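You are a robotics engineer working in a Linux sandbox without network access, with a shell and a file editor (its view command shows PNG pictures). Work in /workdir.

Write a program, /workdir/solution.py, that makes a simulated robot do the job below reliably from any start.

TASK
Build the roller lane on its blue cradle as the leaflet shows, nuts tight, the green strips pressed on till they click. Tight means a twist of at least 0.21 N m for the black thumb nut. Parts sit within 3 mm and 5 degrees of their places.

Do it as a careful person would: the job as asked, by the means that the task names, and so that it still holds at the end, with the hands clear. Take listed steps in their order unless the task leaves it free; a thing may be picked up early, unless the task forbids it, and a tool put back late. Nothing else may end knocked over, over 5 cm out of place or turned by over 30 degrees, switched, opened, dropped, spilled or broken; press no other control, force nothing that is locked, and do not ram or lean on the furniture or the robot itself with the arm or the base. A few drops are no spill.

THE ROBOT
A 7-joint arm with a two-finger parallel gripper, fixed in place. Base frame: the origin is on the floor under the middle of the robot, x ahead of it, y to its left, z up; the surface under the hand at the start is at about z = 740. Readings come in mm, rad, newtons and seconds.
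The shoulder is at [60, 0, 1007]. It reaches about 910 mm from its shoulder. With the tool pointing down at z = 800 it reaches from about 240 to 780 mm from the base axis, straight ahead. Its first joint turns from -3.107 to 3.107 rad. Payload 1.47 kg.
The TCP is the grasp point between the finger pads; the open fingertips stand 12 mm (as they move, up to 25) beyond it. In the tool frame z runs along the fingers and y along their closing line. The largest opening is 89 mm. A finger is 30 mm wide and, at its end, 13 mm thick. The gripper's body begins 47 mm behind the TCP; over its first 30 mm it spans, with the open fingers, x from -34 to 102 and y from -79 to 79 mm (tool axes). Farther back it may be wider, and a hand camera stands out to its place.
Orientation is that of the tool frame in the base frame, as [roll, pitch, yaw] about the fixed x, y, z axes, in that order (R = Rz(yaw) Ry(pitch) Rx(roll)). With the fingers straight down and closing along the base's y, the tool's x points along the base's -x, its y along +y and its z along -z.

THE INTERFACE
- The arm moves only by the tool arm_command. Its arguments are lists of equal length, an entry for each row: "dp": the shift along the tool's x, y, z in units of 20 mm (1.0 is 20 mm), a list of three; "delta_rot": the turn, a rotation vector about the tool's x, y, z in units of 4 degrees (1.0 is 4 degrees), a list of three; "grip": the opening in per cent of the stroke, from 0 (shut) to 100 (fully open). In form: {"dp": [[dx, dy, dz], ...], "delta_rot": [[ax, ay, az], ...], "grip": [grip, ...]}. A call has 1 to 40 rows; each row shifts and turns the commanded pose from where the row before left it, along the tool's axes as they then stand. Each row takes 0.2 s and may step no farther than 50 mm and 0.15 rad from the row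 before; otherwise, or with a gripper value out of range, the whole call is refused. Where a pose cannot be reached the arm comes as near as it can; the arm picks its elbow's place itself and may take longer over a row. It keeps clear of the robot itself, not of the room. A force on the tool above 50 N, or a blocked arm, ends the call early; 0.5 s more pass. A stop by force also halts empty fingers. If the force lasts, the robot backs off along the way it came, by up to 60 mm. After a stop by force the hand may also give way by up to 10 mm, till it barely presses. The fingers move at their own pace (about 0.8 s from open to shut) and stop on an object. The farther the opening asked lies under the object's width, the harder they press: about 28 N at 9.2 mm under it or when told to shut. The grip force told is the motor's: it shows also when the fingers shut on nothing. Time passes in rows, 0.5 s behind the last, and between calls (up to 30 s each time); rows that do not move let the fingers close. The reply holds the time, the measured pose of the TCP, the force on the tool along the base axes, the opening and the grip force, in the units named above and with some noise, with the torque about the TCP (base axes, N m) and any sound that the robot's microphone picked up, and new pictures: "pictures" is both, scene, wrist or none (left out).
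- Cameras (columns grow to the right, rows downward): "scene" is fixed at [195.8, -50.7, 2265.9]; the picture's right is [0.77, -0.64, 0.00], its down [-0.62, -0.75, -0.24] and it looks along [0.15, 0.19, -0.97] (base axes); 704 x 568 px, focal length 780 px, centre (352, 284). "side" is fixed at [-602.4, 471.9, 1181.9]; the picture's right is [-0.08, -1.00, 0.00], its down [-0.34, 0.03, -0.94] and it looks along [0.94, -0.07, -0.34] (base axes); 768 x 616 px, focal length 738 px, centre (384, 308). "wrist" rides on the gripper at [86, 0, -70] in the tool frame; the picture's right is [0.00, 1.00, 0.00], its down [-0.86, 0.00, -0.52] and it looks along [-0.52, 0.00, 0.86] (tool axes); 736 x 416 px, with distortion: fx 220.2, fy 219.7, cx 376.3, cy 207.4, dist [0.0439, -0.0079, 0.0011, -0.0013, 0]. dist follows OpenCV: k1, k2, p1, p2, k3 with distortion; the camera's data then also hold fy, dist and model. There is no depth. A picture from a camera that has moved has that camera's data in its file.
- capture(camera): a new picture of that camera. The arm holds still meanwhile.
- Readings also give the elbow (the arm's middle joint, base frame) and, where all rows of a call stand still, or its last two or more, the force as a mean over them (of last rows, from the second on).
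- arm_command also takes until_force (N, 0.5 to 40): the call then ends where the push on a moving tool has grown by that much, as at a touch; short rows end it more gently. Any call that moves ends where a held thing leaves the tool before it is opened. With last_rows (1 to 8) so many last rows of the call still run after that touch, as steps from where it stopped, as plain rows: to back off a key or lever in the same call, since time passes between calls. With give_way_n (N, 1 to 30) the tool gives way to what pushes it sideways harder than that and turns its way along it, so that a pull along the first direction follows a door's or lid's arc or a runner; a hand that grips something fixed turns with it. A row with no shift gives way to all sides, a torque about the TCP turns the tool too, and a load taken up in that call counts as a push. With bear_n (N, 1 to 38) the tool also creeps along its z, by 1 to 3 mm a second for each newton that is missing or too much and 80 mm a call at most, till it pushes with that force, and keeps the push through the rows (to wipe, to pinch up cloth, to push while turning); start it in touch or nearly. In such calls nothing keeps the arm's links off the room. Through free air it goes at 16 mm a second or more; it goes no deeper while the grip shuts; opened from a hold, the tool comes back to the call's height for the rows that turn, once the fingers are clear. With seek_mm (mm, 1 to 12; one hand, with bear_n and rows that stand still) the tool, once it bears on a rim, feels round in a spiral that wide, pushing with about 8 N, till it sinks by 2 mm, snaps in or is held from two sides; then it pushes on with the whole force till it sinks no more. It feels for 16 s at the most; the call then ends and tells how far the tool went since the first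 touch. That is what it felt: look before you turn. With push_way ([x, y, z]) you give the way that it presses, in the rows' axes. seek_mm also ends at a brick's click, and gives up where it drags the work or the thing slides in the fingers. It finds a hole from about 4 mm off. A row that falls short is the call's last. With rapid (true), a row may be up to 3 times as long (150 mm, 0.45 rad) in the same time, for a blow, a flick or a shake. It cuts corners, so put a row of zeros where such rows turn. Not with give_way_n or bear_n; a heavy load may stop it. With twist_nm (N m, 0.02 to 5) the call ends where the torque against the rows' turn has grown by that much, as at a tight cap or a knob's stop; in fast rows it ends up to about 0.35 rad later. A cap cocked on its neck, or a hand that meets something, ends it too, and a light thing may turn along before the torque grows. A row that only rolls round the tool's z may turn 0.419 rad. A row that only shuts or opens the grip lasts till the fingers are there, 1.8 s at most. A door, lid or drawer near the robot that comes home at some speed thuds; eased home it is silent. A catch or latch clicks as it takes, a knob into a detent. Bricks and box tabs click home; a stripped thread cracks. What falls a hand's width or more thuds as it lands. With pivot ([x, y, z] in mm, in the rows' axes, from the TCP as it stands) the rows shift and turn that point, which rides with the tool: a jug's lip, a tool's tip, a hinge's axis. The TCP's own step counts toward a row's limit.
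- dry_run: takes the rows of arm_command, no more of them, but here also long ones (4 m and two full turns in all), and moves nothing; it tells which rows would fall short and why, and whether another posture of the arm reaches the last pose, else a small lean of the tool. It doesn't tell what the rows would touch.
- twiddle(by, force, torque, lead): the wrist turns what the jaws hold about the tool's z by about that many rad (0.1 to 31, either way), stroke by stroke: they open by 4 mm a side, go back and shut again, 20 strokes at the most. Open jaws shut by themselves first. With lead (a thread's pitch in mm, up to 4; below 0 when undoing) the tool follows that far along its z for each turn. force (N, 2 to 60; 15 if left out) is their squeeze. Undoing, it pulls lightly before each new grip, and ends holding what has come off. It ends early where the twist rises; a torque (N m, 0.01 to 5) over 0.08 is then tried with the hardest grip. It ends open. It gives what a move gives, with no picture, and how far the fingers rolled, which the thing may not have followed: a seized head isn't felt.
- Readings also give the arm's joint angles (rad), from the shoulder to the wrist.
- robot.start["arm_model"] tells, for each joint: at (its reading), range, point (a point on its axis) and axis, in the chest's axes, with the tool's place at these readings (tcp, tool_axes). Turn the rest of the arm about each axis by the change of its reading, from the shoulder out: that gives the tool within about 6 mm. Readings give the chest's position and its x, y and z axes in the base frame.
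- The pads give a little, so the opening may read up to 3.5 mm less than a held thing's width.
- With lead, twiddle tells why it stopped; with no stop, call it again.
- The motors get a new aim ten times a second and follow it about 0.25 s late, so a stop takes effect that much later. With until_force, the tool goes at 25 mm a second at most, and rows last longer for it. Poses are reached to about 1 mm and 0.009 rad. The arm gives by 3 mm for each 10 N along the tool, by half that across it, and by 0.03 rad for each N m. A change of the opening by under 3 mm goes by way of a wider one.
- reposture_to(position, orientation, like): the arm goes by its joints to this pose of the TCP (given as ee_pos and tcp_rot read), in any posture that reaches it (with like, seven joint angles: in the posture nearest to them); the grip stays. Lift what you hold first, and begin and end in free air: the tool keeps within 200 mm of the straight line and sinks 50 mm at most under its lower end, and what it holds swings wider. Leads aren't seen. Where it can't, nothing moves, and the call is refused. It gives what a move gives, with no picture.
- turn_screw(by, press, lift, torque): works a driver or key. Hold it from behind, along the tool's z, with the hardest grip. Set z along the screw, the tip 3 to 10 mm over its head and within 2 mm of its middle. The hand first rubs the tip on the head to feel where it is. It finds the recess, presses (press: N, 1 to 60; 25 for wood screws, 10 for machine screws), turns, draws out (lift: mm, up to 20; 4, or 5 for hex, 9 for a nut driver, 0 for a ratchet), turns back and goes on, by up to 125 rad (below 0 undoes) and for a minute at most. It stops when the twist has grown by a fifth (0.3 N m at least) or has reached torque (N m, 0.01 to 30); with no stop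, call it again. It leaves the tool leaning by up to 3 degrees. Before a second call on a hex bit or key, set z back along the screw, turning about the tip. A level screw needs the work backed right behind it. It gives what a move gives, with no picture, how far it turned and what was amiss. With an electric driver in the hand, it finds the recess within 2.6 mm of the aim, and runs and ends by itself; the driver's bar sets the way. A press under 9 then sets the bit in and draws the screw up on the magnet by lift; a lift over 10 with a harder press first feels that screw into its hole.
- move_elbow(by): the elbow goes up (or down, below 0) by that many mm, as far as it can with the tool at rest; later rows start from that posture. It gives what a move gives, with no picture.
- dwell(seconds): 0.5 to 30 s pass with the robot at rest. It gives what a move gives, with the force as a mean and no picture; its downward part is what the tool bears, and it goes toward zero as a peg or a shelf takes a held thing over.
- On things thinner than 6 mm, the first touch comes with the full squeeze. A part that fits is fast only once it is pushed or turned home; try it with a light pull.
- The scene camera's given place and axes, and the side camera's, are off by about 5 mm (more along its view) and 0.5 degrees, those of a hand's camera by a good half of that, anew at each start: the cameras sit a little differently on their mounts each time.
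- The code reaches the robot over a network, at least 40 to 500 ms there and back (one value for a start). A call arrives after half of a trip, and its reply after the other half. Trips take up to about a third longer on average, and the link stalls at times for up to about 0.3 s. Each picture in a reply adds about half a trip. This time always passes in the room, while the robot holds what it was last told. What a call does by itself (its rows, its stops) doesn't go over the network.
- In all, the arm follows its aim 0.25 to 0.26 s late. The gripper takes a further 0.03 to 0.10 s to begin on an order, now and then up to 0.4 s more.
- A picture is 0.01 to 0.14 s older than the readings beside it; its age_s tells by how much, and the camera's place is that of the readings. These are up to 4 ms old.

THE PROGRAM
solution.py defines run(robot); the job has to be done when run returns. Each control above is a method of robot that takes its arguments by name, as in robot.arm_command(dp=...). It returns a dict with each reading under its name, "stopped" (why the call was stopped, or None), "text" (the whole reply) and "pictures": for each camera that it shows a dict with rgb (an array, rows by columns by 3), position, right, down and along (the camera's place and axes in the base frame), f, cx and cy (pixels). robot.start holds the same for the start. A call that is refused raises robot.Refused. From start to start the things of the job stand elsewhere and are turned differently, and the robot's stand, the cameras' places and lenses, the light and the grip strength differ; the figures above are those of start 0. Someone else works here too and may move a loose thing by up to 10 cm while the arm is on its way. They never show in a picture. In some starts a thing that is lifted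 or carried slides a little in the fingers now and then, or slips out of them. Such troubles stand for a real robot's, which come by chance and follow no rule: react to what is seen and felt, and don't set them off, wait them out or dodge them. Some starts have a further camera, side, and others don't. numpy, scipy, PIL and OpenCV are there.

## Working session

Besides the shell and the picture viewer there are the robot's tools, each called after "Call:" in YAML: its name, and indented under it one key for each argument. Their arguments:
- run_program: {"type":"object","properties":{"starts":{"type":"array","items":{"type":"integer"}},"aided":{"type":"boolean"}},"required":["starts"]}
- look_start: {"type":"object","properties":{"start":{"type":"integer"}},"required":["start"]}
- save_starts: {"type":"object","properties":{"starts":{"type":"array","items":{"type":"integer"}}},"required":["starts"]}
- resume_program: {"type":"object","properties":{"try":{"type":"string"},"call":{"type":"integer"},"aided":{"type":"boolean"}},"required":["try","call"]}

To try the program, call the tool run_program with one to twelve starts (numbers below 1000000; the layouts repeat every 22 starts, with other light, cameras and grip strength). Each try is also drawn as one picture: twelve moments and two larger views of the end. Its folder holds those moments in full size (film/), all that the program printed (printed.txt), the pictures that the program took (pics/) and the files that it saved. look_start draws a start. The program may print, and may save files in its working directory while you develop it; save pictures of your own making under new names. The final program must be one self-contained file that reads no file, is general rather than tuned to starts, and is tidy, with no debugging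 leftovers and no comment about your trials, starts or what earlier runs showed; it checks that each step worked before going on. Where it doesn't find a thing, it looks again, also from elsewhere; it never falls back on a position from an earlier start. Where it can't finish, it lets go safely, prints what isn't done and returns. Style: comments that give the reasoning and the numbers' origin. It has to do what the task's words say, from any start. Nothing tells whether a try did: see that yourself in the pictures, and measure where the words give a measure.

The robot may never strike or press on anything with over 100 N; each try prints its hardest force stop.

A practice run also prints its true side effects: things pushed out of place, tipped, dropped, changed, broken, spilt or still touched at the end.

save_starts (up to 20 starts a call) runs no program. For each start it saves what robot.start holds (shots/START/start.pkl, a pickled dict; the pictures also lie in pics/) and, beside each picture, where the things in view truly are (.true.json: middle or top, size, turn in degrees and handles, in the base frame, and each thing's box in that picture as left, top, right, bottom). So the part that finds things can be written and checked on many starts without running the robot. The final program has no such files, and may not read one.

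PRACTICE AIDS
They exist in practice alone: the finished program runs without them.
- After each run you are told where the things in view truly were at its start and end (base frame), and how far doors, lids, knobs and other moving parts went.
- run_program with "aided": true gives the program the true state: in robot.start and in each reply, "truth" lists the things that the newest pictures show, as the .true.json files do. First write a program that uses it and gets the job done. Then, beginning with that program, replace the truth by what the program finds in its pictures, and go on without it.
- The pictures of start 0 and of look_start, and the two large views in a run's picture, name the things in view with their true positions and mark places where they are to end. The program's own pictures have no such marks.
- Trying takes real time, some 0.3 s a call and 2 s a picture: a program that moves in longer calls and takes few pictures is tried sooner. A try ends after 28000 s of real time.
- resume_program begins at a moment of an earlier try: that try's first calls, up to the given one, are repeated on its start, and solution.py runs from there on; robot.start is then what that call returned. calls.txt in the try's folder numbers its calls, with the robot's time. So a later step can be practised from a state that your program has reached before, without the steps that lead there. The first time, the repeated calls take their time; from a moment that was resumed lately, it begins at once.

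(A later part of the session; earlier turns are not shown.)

```bash
cd /workdir && mkdir -p bak && cp -r src bak/src_a && cut -c1-190 runs/012_start1/printed.txt | head -170
```

```text
60 #27 p12 discover 11 False 51s missing {}
       cradle [-2.6 -3.3 -0.7] y0.3 p0.1 r-0.0
       rail [-24.2 157.4  -0.3] y-4.9 p-0.0 r0.3
       rail [-24.2 236.5  -1. ] y-0.5 p-0.1 r-1.4
       leaflet [-41.  304.8   5.5] y-6.9 p0.0 r60.0
       guide strip [406.3 132.   -0.1] y95.2 p-0.1 r-0.0
       guide strip [350.1  90.9   0.2] y86.5 p-0.0 r-0.0
       end stop [256.9  50.1   9. ] y128.7 p-0.0 r0.0
       holder [256.9  50.1   9. ] y128.7 p-0.0 r0.0
       red roller [-335.8  231.9   10.7] y172.9 p-0.0 r0.0
       red roller [-321.1  -15.    21.1] y90.7 p-1.5 r0.0
       white roller [-438.3  -40.7   11. ] y139.4 p-0.0 r0.0
       white roller [-462.7  131.8   10.6] y76.2 p-0.0 r-0.0
       white roller [-160.3    9.5   11. ] y71.1 p-0.0 r-0.0
       white roller [-322.9  153.7   19.5] y170.0 p-3.4 r0.0
       white roller [-275.7 -115.    11. ] y3.2 p-0.1 r-0.0
       white roller [-229.9  132.4   22.3] y91.1 p1.7 r-0.0
       thumb nut [474.8 153.7   0.1] y0.2 p0.0 r-0.0
       thumb nut [473.8  49.7   0.2] y-0.0 p0.0 r-0.0
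       thumb nut [290.6 235.4   0. ] y-0.2 p0.0 r-0.0
       thumb nut [264.9 -57.    0. ] y-0.0 p0.0 r-0.0
       tray [-298.1   60.    -0.6] y0.3 p-0.1 r-0.1
60 #27 p12 mount [-1.9  2.  -4.1] [-0.33, 0.09, -0.3] [0.32, -0.44]
60 #27 p12 PICK white roller [-160.3    9.5   11. ] y71.1 p-0.0 r-0.0
97 #31 p13   measure white roller [-162.5    7.9    7.4] y70.8 p0.9 r-0.0 m0.96 moved 4.6  err[-1.3  2.1 -3.6] yaw -0.4 tilt 8 ft[739.0, 763.0]
100 #34 p14   measure white roller [-160.8    8.4   10.9] y70.6 p1.9 r-0.0 m0.77 moved 4.0  err[-0.2  0.6 -0.1] yaw -0.7 tilt 8 ft[739.0, 763.0]
102 #37 p15   measure white roller [-160.4    9.8   11. ] y71.2 p0.0 r-0.0 m0.76 moved 1.5  err[ 1.3  0.7 -0.1] yaw -0.1 tilt 8 ft[739.0, 763.0]
108 #41 p15 PUT DOWN [200. 170.  11.] y90.0 p-0.0 r-0.0
114 #45 p16   slide [-0.5  0.   0. ] 0 deg planned  err[0.8 0.2 0. ] yaw -0.5 tilt 8 ft[758.0, 783.0]
118 #47 p16   feel True [200.6 170.4  11. ] y89.9 p-0.0 r0.1 F [0.0, 0.1, -0.4] M [0.0, -0.06, -0.03]
120 #49 p16 PICK rail [-24.2 157.4  -0.3] y-4.9 p-0.0 r0.3
126 #53 p17   measure rail [-23.8 157.5  -0.1] y-4.9 p0.1 r-0.0 m0.96 moved 0.5  err[-0.7  0.4 -0. ] yaw -0.2 tilt 0 ft[740.0, 774.0]
129 #56 p18   measure rail [-23.9 157.5  -0.1] y-4.9 p0.1 r0.1 m0.94 moved 0.2  err[-0.8  0.3 -0.1] yaw -0.2 tilt 0 ft[740.0, 774.0]
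140 #65 p19   slide [0. 0. 1.] 0 deg planned  err[-0.   1.2  0.3] yaw -0.1 tilt 0 ft[787.0, 822.0]
150 #70 p19   feel True [-3.1 75.1 16.3] y0.2 p0.1 r0.0 F [0.6, -0.1, -2.1] M [0.05, 0.0, 0.03]
157 #76 p21   measure rail [-2.9 75.8 15.7] y0.3 p0.0 r-0.1 m0.95 moved 0.4  err[-0.4  0.6 -0.3] yaw -0.0 tilt 0 ft[756.0, 790.0]
157 #76 p21 PICK rail [-24.2 236.5  -1. ] y-0.5 p-0.1 r-1.4
163 #80 p22   measure rail [-23.8 235.6  -0.1] y-0.6 p0.1 r-0.0 m0.97 moved 1.2  err[-0.7  0.6 -0. ] yaw 0.1 tilt 0 ft[740.0, 774.0]
167 #83 p23   measure rail [-23.7 235.7  -0.1] y-0.6 p0.0 r0.0 m0.95 moved 0.1  err[-0.6  0.6 -0.1] yaw 0.1 tilt 0 ft[740.0, 774.0]
184 #92 p24   slide [0.  0.  1.5] -1 deg planned  err[-0.8  0.7 -0. ] yaw 0.1 tilt 0 ft[788.0, 822.0]
188 #94 p24   feel True [ -2.  -82.4  28.7] y-179.6 p-0.1 r-0.1 F [-0.2, 0.8, -2.7] M [0.03, -0.05, 0.0]
194 #100 p24   feel True [ -3.6 -82.5  35.1] y-179.6 p-0.1 r-0.1 F [-0.8, -0.3, -1.9] M [0.0, -0.05, 0.02]
203 #106 p24   feel True [ -2.1 -83.   16.2] y-179.6 p-0.1 r-0.1 F [0.2, -0.5, -1.6] M [-0.01, 0.0, 0.02]
211 #112 p26   measure rail [ -3.3 -82.3  15.8] y-179.5 p-0.1 r0.5 m0.90 moved 1.2  err[ 0.7 -0.6 -0.4] yaw 0.2 tilt 0 ft[756.0, 790.0]
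211 #112 p26 PICK thumb nut [264.9 -57.    0. ] y-0.0 p0.0 r-0.0
217 #116 p27   measure thumb nut [264.9 -57.7   0.2] y-0.0 p0.0 r-0.0 m0.81 moved 0.7  err[-0.4 -0.2 -0. ] yaw 31.7 tilt 0 ft[740.0, 784.0]
219 #119 p28   measure thumb nut [264.8 -57.6   0.1] y0.0 p0.0 r-0.0 m0.93 moved 0.2  err[-0.4 -0.1 -0.1] yaw 31.7 tilt 0 ft[740.0, 784.0]
230 #127 p29   slide [0.  0.  0.5] 0 deg planned  err[ 0.1  0.3 -0.3] yaw 31.9 tilt 1 ft[791.0, 835.0]
238 #132 p29   feel True [-101.5  -84.1   26.4] y30.2 p-0.2 r-0.0 F [0.2, 0.6, -0.4] M [0.12, -0.04, 0.03]
312 #172 p29   roll stopped [-101.6  -83.6   75.9] y111.7 p-0.0 r-0.0 [0.03, -0.08, 0.0]
      326.8 #175 twid n=0 {'by': 20, 'force': 15, 'torque': 0.3, 'lead': 1.25} p=[360.1, 129.8, 815.0] F=[-1.0, -0.3, -0.6] M=[-0.01, 0.04, -0.02] w=44.8 q3=0.37 q7=-0.63 ['fingers rolled: 0
331 #180 p31   measure thumb nut [-102.   -83.7   18.5] y30.2 p-0.2 r0.8 m0.88 moved 0.9  err[ 0.1  0.3 -0.6] yaw 51.0 tilt 0 ft[759.0, 803.0]
331 #180 p31 PICK thumb nut [290.6 235.4   0. ] y-0.2 p0.0 r-0.0
338 #184 p32   measure thumb nut [290.8 235.2   0. ] y-0.2 p0.0 r-0.0 m0.90 moved 0.2  no truth
342 #187 p33   measure thumb nut [290.8 235.4  -0. ] y-0.2 p0.0 r-0.0 m0.90 moved 0.2  no truth
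353 #197 p34   slide [0. 0. 0.] 0 deg planned  no truth
360 #202 p34   feel True [97.4 75.7 26.4] y0.4 p0.0 r-0.0 F [-0.3, -0.3, -1.5] M [0.0, 0.07, 0.01]
433 #242 p34   roll stopped [98.  76.5 76. ] y62.1 p-0.1 r-0.2 [0.01, -0.06, -0.04]
      447.5 #245 twid n=0 {'by': 20, 'force': 15, 'torque': 0.3, 'lead': 1.25} p=[520.5, -68.8, 816.0] F=[-0.7, 0.1, -0.3] M=[0.03, 0.0, 0.02] w=45.0 q3=0.10 q7=-0.74 ['fingers rolled: 0.035
452 #250 p36   measure thumb nut [96.4 76.5 18. ] y0.3 p-0.6 r1.3 m0.59 moved 0.7  no truth
452 #250 p36 PICK thumb nut [473.8  49.7   0.2] y-0.0 p0.0 r-0.0
458 #254 p37   measure thumb nut [473.8  49.3   0.2] y-0.0 p0.0 r-0.0 m0.83 moved 0.4  err[-0.9  0.8 -0. ] yaw -85.3 tilt 0 ft[740.0, 784.0]
458 #254 p37   measure thumb nut [473.3 155.6  -3.5] y0.2 p-0.3 r-1.4 m0.88 moved 4.4  no truth
460 #257 p38   measure thumb nut [473.8  49.4   0.2] y-0.0 p0.0 r-0.0 m0.84 moved 0.1  err[-0.9  0.8 -0.1] yaw -85.3 tilt 0 ft[740.0, 784.0]
474 #267 p39   slide [0.  0.  3.5] 0 deg planned  err[-0.2 -0.3  2.3] yaw -86.7 tilt 0 ft[787.0, 831.0]
482 #272 p39   feel True [ 98.4 -83.2  26. ] y30.6 p0.0 r-0.1 F [-0.2, 0.2, -0.2] M [0.05, 0.0, 0.01]
556 #311 p39   roll stopped [ 98.9 -80.8  75.1] y70.3 p-0.0 r0.1 [0.02, -0.01, -0.04]
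      570.9 #314 twid n=0 {'by': 20, 'force': 15, 'torque': 0.3, 'lead': 1.25} p=[361.1, -69.5, 815.3] F=[-0.8, -0.1, 0.6] M=[0.0, 0.01, 0.01] w=44.7 q3=0.01 q7=-0.62 ['fingers rolled: 0.297
576 #319 p41   measure thumb nut [ 98.  -81.9  18.7] y30.3 p1.0 r1.0 m0.90 moved 0.3  err[-0.   1.  -0.5] yaw -70.0 tilt 0 ft[759.0, 803.0]
576 #319 p41 PICK thumb nut [473.3 155.6  -3.5] y0.2 p-0.3 r-1.4
581 #323 p42   measure thumb nut [474.3 153.6  -2.3] y0.2 p0.2 r0.1 m0.95 moved 2.6  no truth
583 #326 p43   measure thumb nut [475.3 153.9   0.1] y0.2 p0.0 r-0.0 m0.98 moved 2.6  no truth
585 #329 p44   measure thumb nut [475.2 153.8   0.1] y0.2 p0.0 r-0.0 m0.98 moved 0.1  no truth
601 #340 p45   slide [ 0.   0.  -0.5] 0 deg planned  no truth
608 #345 p45   feel True [-103.    74.1   26.3] y30.2 p-0.2 r0.2 F [-0.1, 0.0, -0.3] M [0.05, 0.0, 0.0]
681 #382 p45   roll stopped [-103.8   75.8   75.8] y115.4 p0.3 r-0.2 [0.02, -0.05, 0.01]
      695.4 #385 twid n=0 {'by': 20, 'force': 15, 'torque': 0.3, 'lead': 1.25} p=[518.2, 130.8, 814.8] F=[-0.3, -0.2, 0.3] M=[-0.02, -0.01, 0.02] w=44.6 q3=0.23 q7=-0.44 ['fingers rolled: 0.
700 #390 p47   measure thumb nut [-103.5   74.1   18.4] y30.3 p-0.2 r0.6 m0.64 moved 1.1  no truth
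700 #390 p47 PICK white roller [-229.9  132.4   22.3] y91.1 p1.7 r-0.0
704 #394 p48   measure white roller [-230.8  131.8   18.2] y90.9 p-1.7 r0.0 m0.94 moved 4.3  err[-0.1  2.1 -3.8] yaw 0.6 tilt 0 ft[751.0, 773.0]
704 #394 p48   measure white roller [-324.5  152.6   18.3] y171.6 p-3.6 r0.1 m0.49 moved 2.3  err[ 3.7  0.5 -1.4] yaw 1.3 tilt 0 ft[749.0, 771.0]
706 #397 p49   measure white roller [-229.2  133.3   21.9] y90.3 p0.5 r-0.0 m0.60 moved 4.4  err[ 1.3  0.5 -0. ] yaw 0.0 tilt 0 ft[751.0, 773.0]
708 #400 p50   measure white roller [-229.5  132.8   21.6] y90.4 p0.1 r-0.0 m0.66 moved 0.7  err[ 0.8  0.7 -0.4] yaw 0.1 tilt 0 ft[751.0, 773.0]
718 #408 p51   slide [0. 0. 0.] 0 deg planned  err[ 0.6 -0.1 -0.4] yaw 0.0 tilt 0 ft[798.0, 820.0]
725 #413 p51   feel True [-142.6   -3.1   48.9] y90.4 p-0.0 r-0.2 F [-1.7, 0.8, 0.5] M [0.05, -0.04, 0.04]
732 #417 p51   feel True [-142.7   -3.8   36.6] y90.3 p-0.1 r-0.2 F [-0.5, 0.1, -0.2] M [0.04, 0.03, -0.04]
738 #423 p53   measure white roller [-143.    -3.7   36.7] y90.2 p-0.0 r-0.0 m0.83 moved 0.8  err[ 0.8 -0.  -0.3] yaw -0.1 tilt 0 ft[766.0, 788.0]
738 #423 p53 PICK white roller [-275.7 -115.    11. ] y3.2 p-0.1 r-0.0
744 #427 p54   measure white roller [-276.8 -114.7   11. ] y3.4 p0.0 r-0.0 m0.87 moved 1.2  err[-0.3  0.6 -0.1] yaw 0.1 tilt 8 ft[739.0, 763.0]
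747 #430 p55   measure white roller [-277.3 -114.5   11. ] y3.2 p-0.1 r-0.0 m0.82 moved 0.5  err[-0.8  0.7  0. ] yaw -0.1 tilt 8 ft[739.0, 763.0]
761 #441 p56   slide [0. 0. 0.] 0 deg planned  err[-1.1  0.5  0.3] yaw 0.0 tilt 8 ft[794.0, 818.0]
770 #446 p56   feel True [-102.7   -3.4   37.2] y-89.7 p-0.1 r0.2 F [0.2, 1.2, 1.0] M [0.0, 0.03, -0.04]
775 #452 p58   measure white roller [-103.7   -3.5   37. ] y-89.9 p-0.0 r0.0 m0.87 moved 1.3  err[-0.8 -0.6 -0. ] yaw -0.2 tilt 0 ft[766.0, 788.0]
775 #452 p58   plan white roller [-14.    0.   19.7] dir [-0.0, 0.0, -1.0] 34 roll -49 0.8s
775 #452 p58 PICK white roller [-324.5  152.6   18.3] y171.6 p-3.6 r0.1
775 #452 p58   plan white roller [-14.    0.   19.7] dir [-0.0, 0.0, -1.0] 34 roll -49 0.5s
781 #456 p59   measure white roller [-319.3  150.9   12.1] y171.1 p-3.1 r0.1 m0.95 moved 8.2  err[-1.5  2.4 -7.8] yaw 0.8 tilt 8 ft[748.0, 772.0]
781 #456 p59   plan white roller [-32.4   0.   21.6] dir [0.17, -0.0, -0.98] 34 roll -50 21.3s
805 #459 p60   measure white roller [-321.5  154.1   19. ] y169.8 p1.2 r0.1 m0.73 moved 7.9  err[ 0.7 -0.4 -0.9] yaw -0.4 tilt 8 ft[748.0, 772.0]
809 #462 p61   measure white roller [-318.1  151.4   14. ] y168.8 p3.0 r0.1 m0.68 moved 6.6  err[-3.4  1.6 -5.7] yaw -1.4 tilt 8 ft[748.0, 772.0]
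809 #462 p61   plan white roller [18.4  0.  21.6] dir [-0.17, 0.0, -0.98] 28 roll -45 29.2s
840 #465 p62   measure white roller [-319.2  154.    19.2] y170.0 p2.3 r0.1 m0.60 moved 5.9  err[-1.6 -0.7 -0.6] yaw -0.3 tilt 8 ft[748.0, 772.0]
846 #470 p62   feel empty stopped [-336.9  157.5   52.4] y169.7 p-7.4 r0.1
Part 9 (white roller): the fingers met something on the way down to the white roller.
847 #471 p62   plan white roller [-28.    0.   19.7] dir [-0.0, 0.0, -1.0] 34 roll -49 1.7s
847 #471 p62 PICK white roller [-319.2  154.    19.2] y170.0 p2.3 r0.1
847 #471 p62   plan white roller [-28.    0.   19.7] dir [-0.0, 0.0, -1.0] 34 roll -49 1.3s
853 #475 p63   measure white roller [-317.7  150.2   10.9] y170.0 p-0.0 r0.0 m0.91 moved 9.2  err[-3.7  2.7 -9. ] yaw -0.3 tilt 8 ft[748.0, 772.0]
853 #475 p63   plan white roller None 52.4s
Part 9 (white roller): there is no grasp for the white roller.
853 #475 p63   plan white roller None 47.9s
853 #475 p63 PICK white roller [200. 170.  11.] y90.0 p-0.0 r-0.0
889 #479 p64   measure white roller [199.5 167.8   8.8] y88.7 p3.0 r0.0 m0.96 moved 3.2  err[-1.6  1.5 -2.2] yaw -1.6 tilt 8 ft[739.0, 763.0]
892 #482 p65   measure white roller [200.2 170.7  10.8] y89.8 p0.0 r-0.0 m0.77 moved 3.6  err[ 1.5  0.9 -0.3] yaw -0.5 tilt 8 ft[739.0, 763.0]
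895 #485 p66   measure white roller [200.1 170.4  10.7] y89.9 p-0.0 r-0.0 m0.71 moved 0.3  err[ 1.2  1.  -0.3] yaw -0.4 tilt 8 ft[739.0, 763.0]
909 #496 p67   slide [ 0.   0.  -0.5] 0 deg planned  err[ 1.   0.4 -0. ] yaw 0.0 tilt 8 ft[796.0, 821.0]
917 #499 p67   feel True [-62.9  -3.9  36.8] y90.3 p-0.1 r-0.1 F [0.9, -0.2, -0.2] M [-0.01, -0.02, 0.01]
922 #505 p69   measure white roller [-63.6  -4.1  37.1] y90.3 p0.0 r-0.0 m0.82 moved 1.3  err[1.  0.5 0. ] yaw 0.0 tilt 8 ft[765.0, 789.0]
922 #505 p69   plan white roller None 40.7s
922 #505 p69 PICK white roller [-438.3  -40.7   11. ] y139.4 p-0.0 r0.0
957 #509 p70   measure white roller [-438.8  -42.8    6.3] y139.1 p0.8 r0.0 m0.96 moved 5.1  err[-2.   2.  -4.6] yaw -0.2 tilt 8 ft[739.0, 763.0]
957 #509 p70   measure red roller [-322.4  -11.2   20.1] y93.5 p-2.4 r0.1 m0.41 moved 4.2  err[ 1.5  2.3 -1.8] yaw 3.2 tilt 0 ft[751.0, 773.0]
961 #512 p71   measure white roller [-439.6  -39.4   11. ] y139.6 p0.1 r0.0 m0.72 moved 5.9  err[1.  0.  0.1] yaw 0.3 tilt 8 ft[739.0, 763.0]
963 #515 p72   measure white roller [-438.   -40.7   11.3] y139.0 p4.3 r-0.0 m0.81 moved 2.1  err[-1.  -0.1  0.5] yaw -0.3 tilt 8 ft[739.0, 763.0]
966 #518 p73   measure white roller [-437.6  -40.7   11.4] y139.1 p4.6 r-0.0 m0.85 moved 0.4  err[-1.4 -0.3  0.5] yaw -0.2 tilt 8 ft[739.0, 763.0]
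980 #529 p74   slide [0.  0.  3.5] -6 deg planned  err[-0.8 -0.3  1.2] yaw 0.0 tilt 9 ft[795.0, 828.0]
987 #534 p74   feel True [-21.8  -2.9  47.6] y90.3 p-0.1 r0.1 F [-0.4, 1.2, 1.3] M [0.04, 0.01, -0.05]
995 #540 p74   feel True [-22.5  -2.5  46.2] y90.3 p0.3 r0.1 F [-0.7, -0.3, 0.5] M [0.02, -0.06, -0.02]
1004 #546 p74   feel True [-22.7  -4.9  35.4] y90.2 p0.2 r0.1 F [-0.5, 0.7, -0.9] M [0.01, 0.06, -0.05]
1010 #552 p76   measure white roller [-23.6  -3.2  37. ] y90.1 p-0.0 r-0.0 m0.84 moved 1.1  err[ 0.7  0.5 -0.1] yaw -0.2 tilt 0 ft[766.0, 788.0]
1010 #552 p76 PICK red roller [-322.4  -11.2   20.1] y93.5 p-2.4 r0.1
1015 #556 p77   measure red roller [-324.1  -16.5   11. ] y90.5 p-0.0 r-0.0 m0.70 moved 10.7  err[ -4.    4.1 -11. ] yaw 0.2 tilt 0 ft[751.0, 773.0]
1015 #556 p77   plan red roller None 33.6s
Part 11 (red roller): there is no grasp for the red roller.
1015 #556 p77   plan red roller None 31.5s
1015 #556 p77 PICK red roller [-335.8  231.9   10.7] y172.9 p-0.0 r0.0
1050 #560 p78   measure red roller [-337.5  232.7   10.8] y172.9 p-0.0 r0.0 m0.64 moved 1.8  err[ 0.4 -1.2 -0. ] yaw -0.4 tilt 8 ft[739.0, 763.0]
1053 #563 p79   measure red roller [-337.5  232.7   10.8] y172.9 p-0.0 r0.0 m0.79 moved 0.0  err[ 0.4 -1.2 -0. ] yaw -0.4 tilt 8 ft[739.0, 763.0]
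1068 #573 p80   slide [-0.5  0.   0.5] 0 deg planned  err[ 0.4 -0.4  0.6] yaw 0.2 tilt 8 ft[795.0, 820.0]
1075 #575 p80   feel True [16.8 -3.3 37.1] y90.3 p0.3 r0.0 F [0.4, 0.3, 1.1] M [0.02, 0.04, -0.06]
1080 #581 p82   measure red roller [16.3 -3.2 36.9] y90.4 p-0.1 r-0.0 m0.63 moved 1.2  err[ 1.6  0.6 -0.1] yaw 0.1 tilt 7 ft[765.0, 789.0]
1080 #581 p82   plan white roller None 45.4s
1080 #581 p82 PICK white roller [-462.7  131.8   10.6] y76.2 p-0.0 r-0.0
1116 #585 p83   measure white roller [-464.3  129.4    8. ] y75.7 p1.6 r-0.0 m0.98 moved 3.8  err[-1.9  1.2 -2.7] yaw -0.6 tilt 8 ft[739.0, 763.0]
1116 #585 p83   measure white roller [-316.5  153.    10.8] y170.5 p-0.0 r0.0 m0.74 moved 3.0  err[-4.4 -0.1 -9. ] yaw 0.2 tilt 8 ft[748.0, 772.0]
1118 #588 p84   measure white roller [-462.7  131.6   10.8] y76.2 p0.0 r-0.0 m0.78 moved 3.8  err[ 0.7  0.2 -0. ] yaw -0.1 tilt 8 ft[739.0, 763.0]
1121 #591 p85   measure white roller [-462.6  131.6   10.9] y76.2 p0.0 r-0.0 m0.79 moved 0.2  err[0.8 0.1 0.1] yaw -0.1 tilt 8 ft[739.0, 763.0]
1137 #602 p86   slide [0.  0.  0.5] -1 deg planned  err[ 0.5 -0.2 -0. ] yaw -0.1 tilt 11 ft[795.0, 821.0]
1145 #606 p86   feel True [56.9 -2.7 37.4] y90.2 p0.2 r0.0 F [-0.2, -0.7, 0.3] M [-0.02, -0.04, 0.01]
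1150 #612 p88   measure white roller [56.4 -2.6 37.1] y90.1 p-0.0 r-0.0 m0.89 moved 1.3  err[0.9 0.6 0. ] yaw -0.1 tilt 11 ft[764.0, 790.0]
1150 #612 p88   plan white roller None 36.7s
1150 #612 p88 PICK white roller [-316.5  153.    10.8] y170.5 p-0.0 r0.0
1150 #612 p88   plan white roller None 35.4s
1185 #616 p89   measure white roller [-324.3  149.6   10.9] y170.2 p-0.0 r0.0 m0.74 moved 8.5  err[ 2.7  4.5 -9. ] yaw -0.1 tilt 8 ft[748.0, 772.0]
1185 #616 p89   measure red roller [-322.2  -24.1   11. ] y90.4 p-0.0 r-0.0 m0.92 moved 7.9  err[-11.6   2.3 -11. ] yaw 0.1 tilt 0 ft[751.0, 773.0]
1185 #616 p89   plan white roller None 39.3s
Part 13 (white roller): there is no grasp for the white roller.
1185 #616 p89   plan white roller None 40.5s
1185 #616 p89 PICK white roller [-324.3  149.6   10.9] y170.2 p-0.0 r0.0
1185 #616 p89   plan white roller None 45.7s
1218 #620 p90   measure white roller [-323.8  149.8   10.9] y170.2 p-0.0 r0.0 m0.72 moved 0.6  err[ 2.3  4.2 -9. ] yaw -0.1 tilt 8 ft[748.0, 772.0]
1218 #620 p90   plan white roller None 47.4s
Part 13 (white roller): there is no grasp for the white roller.
1218 #620 p90   plan white roller None 44.8s
1218 #620 p90 PICK white roller [-323.8  149.8   10.9] y170.2 p-0.0 r0.0
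1218 #620 p90   plan white roller None 44.4s
1250 #624 p91   measure white roller [-324.1  150.    10.9] y170.3 p-0.0 r0.0 m0.74 moved 0.3  err[ 2.6  4.1 -9. ] yaw -0.0 tilt 8 ft[748.0, 772.0]
1250 #624 p91   plan white roller None 48.9s
Part 13 (white roller): there is no grasp for the white roller.
1250 #624 p91   plan white roller None 36.8s
```

View /workdir/runs/012_start1/film.png

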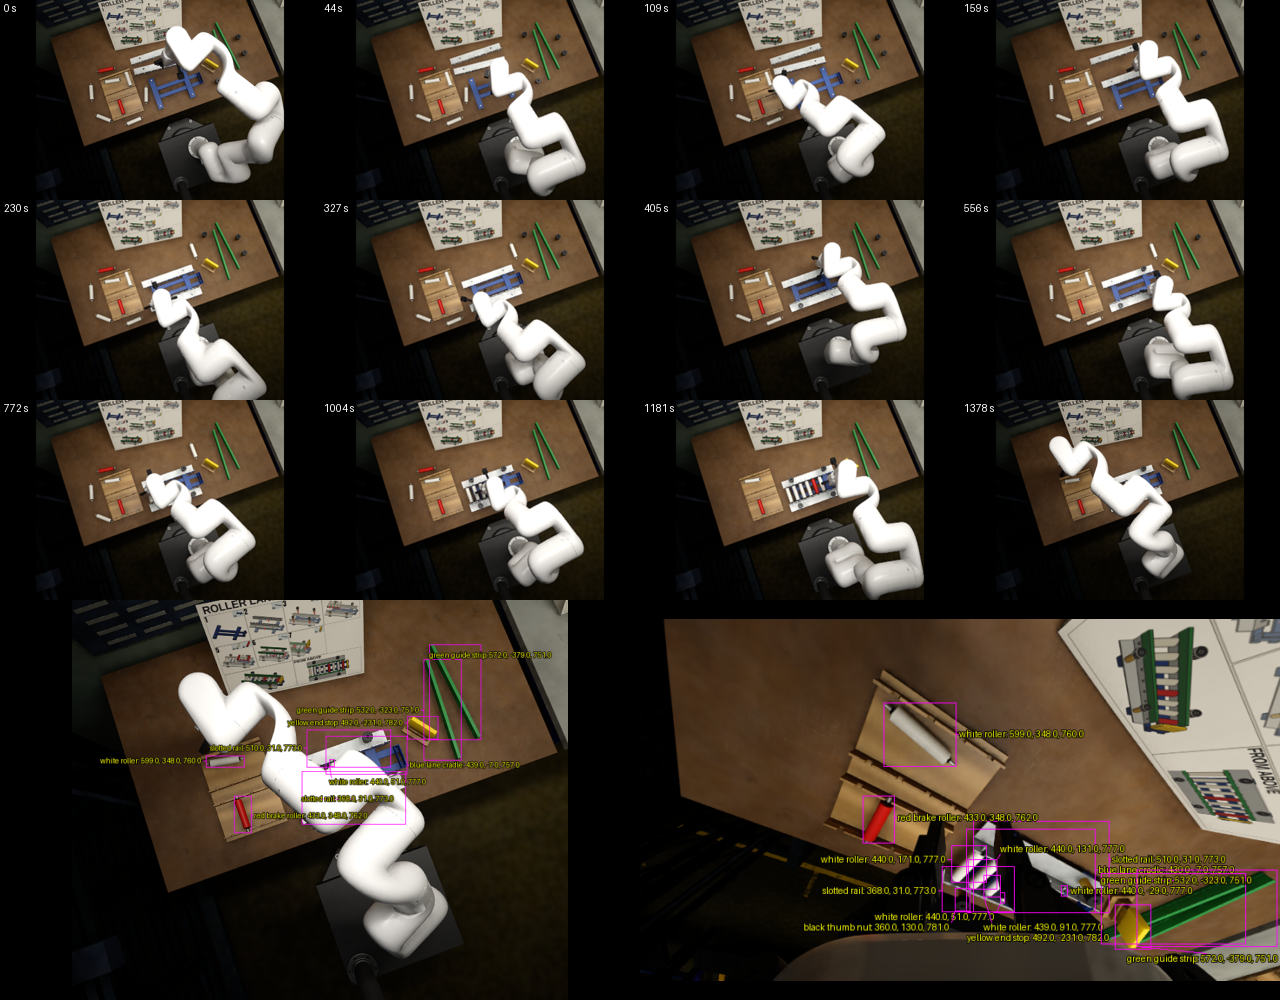

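```bash
cd /workdir && grep -v "measure\|twid" runs/012_start3/printed.txt | cut -c1-150 | head -90; grep twid runs/012_start3/moves.txt | cut -c60-400; ls runs/012_start3; python3 - <<'E'
import pickle,numpy as np
for s in (1,3):
    M=pickle.load(open(f'runs/012_start{s}/meta.pkl','rb'))
    last=None
    for i,m in enumerate(M):
        for t in m['truth']:
            if 'cradle' in t['name']:
                k=(tuple(t['centre']),t['yaw'])
                if k!=last: print(s,i+1,k)
                last=k
    print(M[-1]['truth'][:2])
E
```

```text
61 #27 p12 discover 11 False 48s missing {}
       cradle [-0.6 -1.3 -0.1] y0.0 p0.2 r-0.0
       rail [ -3.3 230.7   0.3] y-0.3 p0.0 r0.3
       rail [ 32.4 129.    0.4] y-178.2 p-0.0 r-0.0
       leaflet [  3.8 297.6   6.5] y1.3 p0.1 r60.3
       guide strip [429.1  97.3   0.6] y93.6 p0.1 r-0.0
       guide strip [338.2 163.    0.9] y92.6 p0.0 r-0.0
       end stop [277.1 171.9   9.1] y97.7 p0.0 r0.0
       holder [277.1 171.9   9.1] y97.7 p0.0 r0.0
       red roller [-453.2  -11.7   10.4] y170.4 p0.9 r0.0
       red roller [-210.8  149.2   19.3] y3.2 p0.7 r0.1
       white roller [-448.2   84.1   11.4] y9.9 p-0.0 r0.0
       white roller [-280.9  255.    11.6] y138.8 p0.0 r0.0
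       white roller [-388.7  -94.4   11.4] y175.0 p-0.0 r-0.0
       white roller [-169.1   14.8   11.6] y109.6 p-0.0 r0.0
       white roller [-226.5   -8.2   22.5] y90.0 p0.3 r-0.0
       white roller [-272.5   -8.9   22.2] y90.0 p0.3 r-0.0
       thumb nut [499.5  21.3   0.4] y-0.1 p-0.0 r0.0
       thumb nut [488.3 115.4   0.4] y0.0 p-0.0 r0.0
       thumb nut [257.3  45.1   0.5] y0.0 p-0.0 r0.0
       thumb nut [220.  253.8   0.3] y0.2 p0.0 r0.0
       tray [-295.7   63.5    0. ] y0.1 p-0.1 r0.0
61 #27 p12 mount [-0.5  2.  -0.4] [0.13, -0.02, -0.08] [0.29, -0.38]
61 #27 p12 PICK white roller [-169.1   14.8   11.6] y109.6 p-0.0 r0.0
111 #42 p15   feel empty stopped [-169.4   15.8   31.6] y109.6 p0.3 r-0.0
Part 1 (rail): the fingers met something on the way down to the white roller.
112 #43 p15 PICK white roller [-169.4   15.1   11.5] y109.5 p0.1 r0.0
130 #58 p18 PUT DOWN [265. -60.  11.] y30.0 p-0.0 r0.0
137 #62 p19   slide [0. 0. 1.] -1 deg planned  err[ 0.8  0.1 -0. ] yaw 0.1 tilt 9 ft[758.0, 783.0]
141 #64 p19   feel True [264.9 -59.3  11.5] y30.1 p0.1 r0.0 F [0.4, -0.8, -0.1] M [0.01, -0.03, 0.01]
144 #66 p19 PICK rail [ 32.4 129.    0.4] y-178.2 p-0.0 r-0.0
172 #84 p22   slide [ 0.  0. -1.] 0 deg planned  err[-1.2 -0.3  0.4] yaw -0.1 tilt 1 ft[786.0, 824.0]
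176 #86 p22   feel True [-0.9 77.1 35.6] y-0.0 p-0.1 r-0.0 F [0.5, 0.1, -1.8] M [-0.03, -0.02, 0.01]
180 #89 p22   feel True [ 0.5 79.2 35.5] y0.0 p-0.0 r0.5 F [-0.2, 0.7, 0.1] M [0.28, 0.21, 0.07]
187 #95 p22   feel True [-0.5 78.9 35.8] y0.1 p0.1 r0.2 F [-0.7, 0.1, -2.5] M [-0.01, -0.03, -0.04]
197 #101 p22   feel True [-1.6 78.  16.7] y0.1 p0.1 r0.3 F [-0.8, 0.3, 0.3] M [-0.16, -0.09, -0.02]
206 #107 p24 PICK rail [ -3.3 230.7   0.3] y-0.3 p0.0 r0.3
235 #124 p27   slide [-1.5  0.  -0.5] -1 deg planned  err[1.3 0.5 0.4] yaw -0.2 tilt 0 ft[787.0, 823.0]
240 #127 p27   feel True [ -0.9 -80.   35.7] y179.9 p0.1 r0.3 F [0.2, -0.6, -1.0] M [-0.01, -0.02, 0.01]
244 #130 p27   feel True [ -2.3 -80.9  34.8] y179.8 p-0.1 r-0.1 F [-2.0, 1.2, -1.8] M [0.09, 0.0, -0.08]
249 #134 p27   feel True [  0.7 -79.8  35.6] y179.9 p-0.1 r-0.1 F [0.3, -0.6, -0.5] M [0.06, 0.04, 0.01]
255 #140 p27   feel True [ -0.2 -80.3  35.7] y179.9 p-0.1 r-0.1 F [-0.4, -0.2, -2.0] M [0.02, 0.01, 0.01]
262 #146 p27   feel True [  1.  -80.   35.6] y180.0 p-0.2 r-0.2 F [-0.3, 0.3, -1.3] M [0.02, -0.03, 0.02]
268 #152 p27   feel True [ -0.9 -78.9  35.7] y180.0 p-0.2 r-0.2 F [-1.2, 0.0, -2.2] M [0.01, 0.01, -0.01]
275 #158 p27   feel True [ -1.1 -79.8  35.6] y180.0 p-0.2 r-0.2 F [-0.7, -0.2, -1.9] M [0.0, -0.03, 0.01]
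280 #162 p27   feel True [  0.3 -82.2  35.4] y180.0 p-0.2 r-0.2 F [0.0, 0.3, -2.1] M [0.0, -0.01, -0.02]
285 #166 p27   feel True [  0.9 -79.9  35.7] y180.0 p-0.2 r-0.2 F [-0.1, 0.7, -2.0] M [-0.02, -0.03, 0.0]
288 #169 p27   feel True [  0.8 -78.3  35.6] y180.0 p-0.2 r-0.2 F [0.2, -0.3, -2.5] M [0.03, 0.0, -0.01]
295 #175 p27   feel True [ -0.7 -78.3  35.5] y179.9 p-0.2 r-0.0 F [-0.2, 1.1, -1.7] M [0.0, -0.03, -0.03]
305 #181 p27   feel True [ -2.1 -80.2  16.5] y179.9 p-0.2 r-0.0 F [-0.4, 0.2, 0.3] M [0.21, 0.12, -0.05]
314 #187 p29 PICK thumb nut [257.3  45.1   0.5] y0.0 p-0.0 r0.0
338 #203 p32   slide [ 0.   0.  -0.5] 0 deg planned  no truth
343 #206 p32   feel True [-101.2  -79.9   33. ] y0.0 p-0.0 r-0.1 F [-0.3, 0.3, -0.7] M [0.02, 0.01, 0.02]
350 #210 p32   feel True [-101.1  -80.5   26.7] y0.1 p-0.3 r-0.1 F [-4.3, -0.7, 1.3] M [0.04, 0.06, 0.0]
433 #250 p32   roll stopped [-100.2  -80.9   76.7] y87.1 p-0.6 r-0.2 [-0.04, -0.05, -0.11]
453 #258 p34 PICK thumb nut [220.  253.8   0.3] y0.2 p0.0 r0.0
476 #275 p37   slide [ 0.  0. -1.] 0 deg planned  err[ 0.   0.5 -0. ] yaw -74.8 tilt 0 ft[790.0, 834.0]
481 #277 p37   feel True [99.1 77.6 26.7] y0.2 p-0.2 r-0.1 F [-0.8, -0.7, 0.4] M [0.03, 0.0, -0.01]
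562 #315 p37   roll stopped [99.1 78.6 76.8] y70.5 p0.0 r0.4 [-0.04, -0.15, 0.03]
581 #323 p39 PICK thumb nut [499.5  21.3   0.4] y-0.1 p-0.0 r0.0
604 #339 p42   slide [0. 0. 0.] 0 deg planned  err[0.5 0.  0.1] yaw 31.0 tilt 0 ft[790.0, 834.0]
608 #341 p42   feel True [ 99.9 -80.4  32.6] y-0.1 p0.2 r-0.1 F [0.9, -2.3, -1.4] M [-0.11, -0.11, -0.03]
616 #347 p42   feel True [100.  -80.1  33.5] y0.0 p0.4 r-0.2 F [-0.6, -0.7, 0.1] M [-0.01, -0.01, -0.02]
620 #350 p42   feel True [100.  -79.8  33.8] y0.0 p0.4 r-0.2 F [-0.7, -1.1, 0.6] M [-0.02, -0.01, 0.03]
629 #356 p42   feel True [100.1 -80.8  26.5] y-0.0 p0.3 r-0.1 F [-0.6, -0.5, -0.3] M [-0.01, 0.02, 0.03]
713 #396 p42   roll stopped [100.2 -79.5  75.3] y64.3 p0.0 r0.0 [-0.01, -0.04, -0.08]
734 #404 p44   plan thumb nut [-3.8 -2.2 57.1] dir [0.15, 0.09, -0.98] 46 roll 15 0.2s
734 #404 p44 PICK thumb nut [488.3 115.4   0.4] y0.0 p-0.0 r0.0
734 #404 p44   plan thumb nut [-3.8 -2.2 57.1] dir [0.15, 0.09, -0.98] 46 roll 15 0.2s
741 #408 p45   plan thumb nut [-3.8 -2.2 57.1] dir [0.15, 0.09, -0.98] 46 roll 15 0.1s
764 #422 p47   slide [0. 0. 0.] 0 deg planned  no truth
772 #427 p47   feel True [-100.6   76.5   26.7] y29.8 p0.2 r-0.2 F [-2.1, -0.3, 1.0] M [0.02, -0.04, 0.04]
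855 #467 p47   roll stopped [-101.2   78.1   76.8] y93.6 p0.0 r-0.1 [0.02, -0.04, -0.06]
876 #475 p49 PICK white roller [-226.5   -8.2   22.5] y90.0 p0.3 r-0.0
900 #495 p53   slide [0. 0. 0.] -2 deg planned  err[-0.5  0.3 -0.4] yaw -0.2 tilt 1 ft[795.0, 820.0]
906 #498 p53   feel True [-140.1   -1.7   49.3] y90.0 p-0.1 r-0.1 F [-0.1, 0.1, -0.2] M [0.02, 0.02, 0.02]
914 #504 p53   feel True [-140.6    0.    50.2] y89.7 p0.2 r-0.1 F [-0.2, -0.8, 0.8] M [-0.01, 0.01, -0.03]
921 #507 p53   feel True [-140.3   -2.7   37.4] y89.7 p0.1 r-0.1 F [0.3, -1.3, 0.1] M [-0.04, 0.03, 0.01]
927 #513 p55 PICK white roller [-272.5   -8.9   22.2] y90.0 p0.3 r-0.0
951 #532 p59   slide [0. 0. 0.] -2 deg planned  err[-0.1 -0.4  0.2] yaw 0.0 tilt 2 ft[794.0, 820.0]
956 #535 p59   feel True [-100.5   -1.4   49.2] y90.0 p0.1 r-0.1 F [-0.3, -1.5, -0.4] M [-0.02, 0.02, 0.02]
962 #539 p59   feel True [-100.3    0.1   50.9] y90.0 p0.5 r0.0 F [-1.1, 0.4, 0.8] M [0.0, -0.02, 0.0]
970 #542 p59   feel True [-100.5   -2.8   37.5] y89.9 p-0.3 r-0.2 F [0.8, -0.6, 0.5] M [-0.04, -0.01, 0.0]
975 #548 p61 PICK white roller [265. -60.  11.] y30.0 p-0.0 r0.0
1002 #566 p64   slide [ 0.  0. -1.] 0 deg planned  err[ 1.2 -0.3  0.3] yaw -0.2 tilt 7 ft[796.0, 820.0]
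1010 #569 p64   feel True [-59.7  -1.4  37.6] y89.8 p0.0 r-0.3 F [-0.1, 0.5, 0.0] M [-0.03, 0.05, -0.01]
1016 #575 p66 PICK white roller [-280.9  255.    11.6] y138.8 p0.0 r0.0
1041 #591 p69   slide [0. 0. 1.] -1 deg planned  err[-1.2  0.1  0.6] yaw 0.1 tilt 6 ft[796.0, 820.0]
1049 #594 p69   feel True [-20.4  -2.2  37.6] y90.1 p-0.1 r-0.2 F [-0.6, -0.9, 0.2] M [-0.01, 0.01, -0.04]
1055 #600 p71 PICK red roller [-210.8  149.2   19.3] y3.2 p0.7 r0.1
'lead': 1.25} p=[234.1, 275.2, 816.4] F=[0.0, 0.5, 0.3] M=[0.05, 0.03, 0.04] w=45.0 q3=0.29 q7=-0.72 ['fingers rolled: 0.192', 'strokes: 2', 'stopped: the twist at the wrist rose to the torque asked for']
'lead': 1.25} p=[487.7, 247.1, 815.6] F=[-0.3, 0.2, 0.0] M=[0.01, -0.01, 0.0] w=44.7 q3=0.25 q7=-0.56 ['fingers rolled: 0.192', 'strokes: 2', 'stopped: the twist at the wrist rose to the torque asked for']
'lead': 1.25} p=[376.0, 134.8, 814.8] F=[-0.2, -0.1, -0.6] M=[-0.01, 0.0, -0.03] w=44.9 q3=0.12 q7=-0.85 ['fingers rolled: 0.017', 'strokes: 2', 'stopped: the twist at the wrist rose to the torque asked for']
'lead': 1.25} p=[345.7, 387.5, 816.6] F=[0.2, -0.2, 0.1] M=[-0.01, 0.03, 0.0] w=44.7 q3=0.49 q7=-0.68 ['fingers rolled: 0.192', 'strokes: 2', 'stopped: the twist at the wrist rose to the torque asked for']
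cal.pkl
calls.txt
film
film.png
meta.pkl
moves.txt
pics
printed.txt
solution.py
1 1 ((440.0, -7.0, 757.0), -90.0)
1 40 ((439.0, -7.0, 757.0), -90.0)
[{'name': 'blue lane cradle', 'centre': [439.0, -7.0, 757.0], 'size': [306.0, 192.0, 35.0], 'yaw': -90.0, 'tilt': 0, 'foot_top_z': [740.0, 775.0]}, {'name': 'slotted rail', 'centre': [510.0, 31.0, 773.0], 'size': [320.0, 46.0, 34.0], 'yaw': -90.0, 'tilt': 0, 'foot_top_z': [756.0, 790.0]}]
3 1 ((387.0, 235.0, 757.0), -45.0)
3 38 ((387.0, 234.0, 757.0), -45.0)
[{'name': 'blue lane cradle', 'centre': [387.0, 234.0, 757.0], 'size': [306.0, 192.0, 35.0], 'yaw': -45.0, 'tilt': 0, 'foot_top_z': [740.0, 775.0]}, {'name': 'slotted rail', 'centre': [412.0, 311.0, 773.0], 'size': [320.0, 46.0, 34.0], 'yaw': -45.0, 'tilt': 0, 'foot_top_z': [756.0, 790.0]}]
```

```bash
cd /workdir && sed -n 28,66p runs/012_start3/moves.txt | cut -c1-260; sed -n 26,34p runs/012_start3/printed.txt
```

```text
92.3 #28 arm_ n=1  p=[392.1, 243.8, 887.1] F=[0.4, -0.6, 0.7] M=[-0.01, 0.0, 0.0] w=34.2 q3=-0.04 q7=-2.21 
96.1 #29 arm_ n=15  p=[307.8, 343.1, 865.7] F=[0.0, 0.2, -0.3] M=[-0.01, 0.0, 0.02] w=34.2 q3=0.20 q7=-0.18 
96.1 #30 capture 13
97.6 #31 repo n=0  p=[307.7, 342.9, 866.7] F=[-0.9, -0.5, -0.5] M=[0.01, 0.04, -0.02] w=34.2 q3=0.20 q7=-0.19 
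99.1 #32 arm_ n=1  p=[307.7, 342.9, 866.6] F=[-0.1, 0.7, -0.1] M=[-0.01, 0.05, -0.02] w=34.2 q3=0.20 q7=-0.19 
100.5 #33 arm_ n=3  p=[253.1, 390.6, 795.4] F=[1.0, 0.4, 0.3] M=[-0.03, 0.0, -0.01] w=34.2 q3=0.27 q7=0.06 
100.5 #34 capture 14
102.2 #35 arm_ n=1  p=[252.8, 390.3, 795.5] F=[-0.2, 0.6, -0.5] M=[0.01, -0.03, -0.03] w=34.2 q3=0.27 q7=0.06 
103.2 #36 arm_ n=1  p=[254.8, 391.8, 796.6] F=[-1.0, 0.6, 0.5] M=[0.01, 0.0, 0.0] w=34.2 q3=0.27 q7=0.05 
103.2 #37 capture 15
104.9 #38 arm_ n=1  p=[255.3, 390.9, 791.2] F=[-0.8, -0.1, 0.4] M=[-0.01, 0.01, 0.0] w=34.2 q3=0.27 q7=0.05 
105.9 #39 arm_ n=1  p=[254.0, 392.8, 791.0] F=[-0.3, 0.3, 0.4] M=[-0.03, -0.02, 0.03] w=34.2 q3=0.27 q7=0.06 
106.9 #40 arm_ n=1  p=[252.9, 392.7, 790.8] F=[0.8, 0.0, 0.3] M=[-0.02, 0.01, 0.04] w=34.2 q3=0.27 q7=0.06 
107.8 #41 arm_ n=1  p=[254.0, 391.8, 790.8] F=[-0.4, 0.0, 0.7] M=[-0.01, 0.03, -0.01] w=34.2 q3=0.27 q7=0.06 
110.6 #42 arm_ n=9 {'until_force': 6} p=[254.5, 392.7, 771.3] F=[1.0, -0.9, 0.4] M=[-0.02, 0.0, 0.0] w=34.2 q3=0.26 q7=0.08 ['stopped in row 9: the force on the tool changed by as much as was asked; the commanded pose now lies on the ro']
112.0 #43 arm_ n=3  p=[253.7, 393.1, 799.0] F=[-0.3, 1.1, -0.3] M=[0.02, -0.03, 0.0] w=34.2 q3=0.28 q7=0.05 
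113.0 #44 arm_ n=1  p=[253.9, 393.0, 798.8] F=[-0.7, -0.2, 0.5] M=[0.01, 0.02, 0.01] w=34.2 q3=0.28 q7=0.05 
114.5 #45 arm_ n=3  p=[309.4, 343.0, 868.4] F=[0.6, -0.1, 0.8] M=[-0.01, -0.02, -0.05] w=34.2 q3=0.23 q7=-0.19 
114.5 #46 capture 16
116.1 #47 repo n=0  p=[307.7, 343.7, 867.0] F=[-0.2, 0.4, 0.0] M=[0.0, 0.02, 0.0] w=34.2 q3=0.23 q7=-0.19 
117.7 #48 arm_ n=1  p=[307.8, 343.6, 867.0] F=[0.4, -0.7, -0.4] M=[0.03, 0.02, -0.03] w=34.2 q3=0.23 q7=-0.19 
119.3 #49 arm_ n=3  p=[250.9, 391.9, 795.8] F=[0.1, 0.5, 0.6] M=[-0.01, 0.01, -0.03] w=34.2 q3=0.29 q7=0.07 
119.3 #50 capture 17
121.0 #51 arm_ n=1  p=[251.1, 391.7, 795.8] F=[0.6, 0.1, 0.7] M=[-0.01, 0.03, 0.02] w=34.2 q3=0.29 q7=0.07 
121.9 #52 arm_ n=1  p=[254.4, 393.6, 797.3] F=[0.2, -0.1, 0.8] M=[-0.01, 0.0, 0.04] w=34.2 q3=0.29 q7=0.07 
121.9 #53 capture 18
123.6 #54 arm_ n=1  p=[253.6, 393.0, 790.4] F=[-0.2, 0.8, 0.4] M=[0.0, 0.01, -0.04] w=34.2 q3=0.29 q7=0.07 
124.5 #55 arm_ n=1  p=[253.9, 391.7, 790.3] F=[0.4, 0.6, 0.0] M=[-0.02, 0.02, -0.02] w=34.2 q3=0.29 q7=0.07 
127.0 #56 arm_ n=9 {'until_force': 6} p=[253.9, 391.1, 769.1] F=[-0.7, 0.2, 0.3] M=[0.01, -0.02, -0.03] w=34.2 q3=0.27 q7=0.10 
128.4 #57 arm_ n=1  p=[253.9, 391.0, 769.3] F=[-0.3, -0.9, -0.6] M=[-0.01, -0.03, 0.01] w=21.8 q3=0.27 q7=0.10 
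129.9 #58 arm_ n=4  p=[253.6, 391.9, 788.9] F=[0.5, -0.5, -0.4] M=[0.05, 0.04, -0.02] w=21.9 q3=0.29 q7=0.07 
131.2 #59 arm_ n=2  p=[253.1, 391.1, 828.1] F=[0.0, -0.3, -0.6] M=[-0.04, -0.01, 0.0] w=21.9 q3=0.32 q7=0.03 
135.7 #60 arm_ n=18  p=[507.0, 31.1, 828.8] F=[0.6, -0.2, -0.2] M=[0.0, 0.02, 0.03] w=21.9 q3=-0.18 q7=0.30 
136.9 #61 arm_ n=2  p=[506.8, 32.1, 789.1] F=[-0.4, 0.2, -0.7] M=[0.0, 0.0, -0.02] w=21.9 q3=-0.16 q7=0.28 
136.9 #62 capture 19
138.6 #63 arm_ n=2  p=[507.2, 31.5, 774.3] F=[-0.6, -0.1, -0.3] M=[0.0, 0.01, 0.01] w=21.9 q3=-0.16 q7=0.27 
140.9 #64 arm_ n=13 {'until_force': 3} p=[507.3, 32.5, 769.3] F=[0.4, -0.8, -0.1] M=[0.01, -0.03, 0.01] w=21.9 q3=-0.15 q7=0.27 ['stopped in row 8: the force on the tool changed by as much as was asked; the commanded pose now lies on the ro']
142.1 #65 arm_ n=1  p=[507.4, 32.5, 769.3] F=[0.6, 0.3, 0.5] M=[-0.02, -0.04, 0.01] w=27.5 q3=-0.15 q7=0.27 
143.6 #66 arm_ n=4  p=[507.4, 32.3, 798.4] F=[-0.2, 0.7, -0.1] M=[0.0, -0.02, 0.0] w=27.5 q3=-0.16 q7=0.29 
100 #34 p14   measure white roller [-169.4   15.3   11.5] y109.7 p0.1 r0.0 m0.65 moved 3.8  err[ 0.8 -0.9  0.2] yaw 0.6 tilt 8 ft[739.0, 763.0]
103 #37 p15   measure white roller [-169.4   15.1   11.5] y109.5 p0.1 r0.0 m0.69 moved 0.2  err[ 0.6 -0.8  0.2] yaw 0.5 tilt 8 ft[739.0, 763.0]
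111 #42 p15   feel empty stopped [-169.4   15.8   31.6] y109.6 p0.3 r-0.0
Part 1 (rail): the fingers met something on the way down to the white roller.
112 #43 p15 PICK white roller [-169.4   15.1   11.5] y109.5 p0.1 r0.0
116 #47 p16   measure white roller [-169.8   12.6    8.9] y109.0 p1.6 r0.0 m0.98 moved 3.7  err[-1.7  0.4 -2.4] yaw -0.1 tilt 8 ft[739.0, 763.0]
119 #50 p17   measure white roller [-169.3   15.4   11.6] y109.5 p0.1 r0.0 m0.66 moved 3.9  err[ 0.8 -1.1  0.2] yaw 0.4 tilt 8 ft[739.0, 763.0]
122 #53 p18   measure white roller [-169.5   15.    11.5] y109.6 p0.0 r0.0 m0.72 moved 0.4  err[ 0.5 -0.8  0.2] yaw 0.6 tilt 8 ft[739.0, 763.0]
130 #58 p18 PUT DOWN [265. -60.  11.] y30.0 p-0.0 r0.0
```

```bash
cd /workdir && ls runs/012_start3/pics | head -8; python3 - <<'E'
import cv2,glob,numpy as np
f=sorted(glob.glob('runs/012_start3/pics/*wrist.png')); print(len(f),f[:3])
ims=[cv2.imread(f[i]) for i in (13,15)]
im=np.vstack([cv2.resize(i,None,fx=1.6,fy=1.6,interpolation=cv2.INTER_CUBIC) for i in ims])
cv2.imwrite('/tmp/a.png',im)
E
```

```text
000_scene.json
000_scene.png
000_side.json
000_side.png
000_wrist.json
000_wrist.png
005_wrist.json
005_wrist.png
90 ['runs/012_start3/pics/000_wrist.png', 'runs/012_start3/pics/005_wrist.png', 'runs/012_start3/pics/009_wrist.png']
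```

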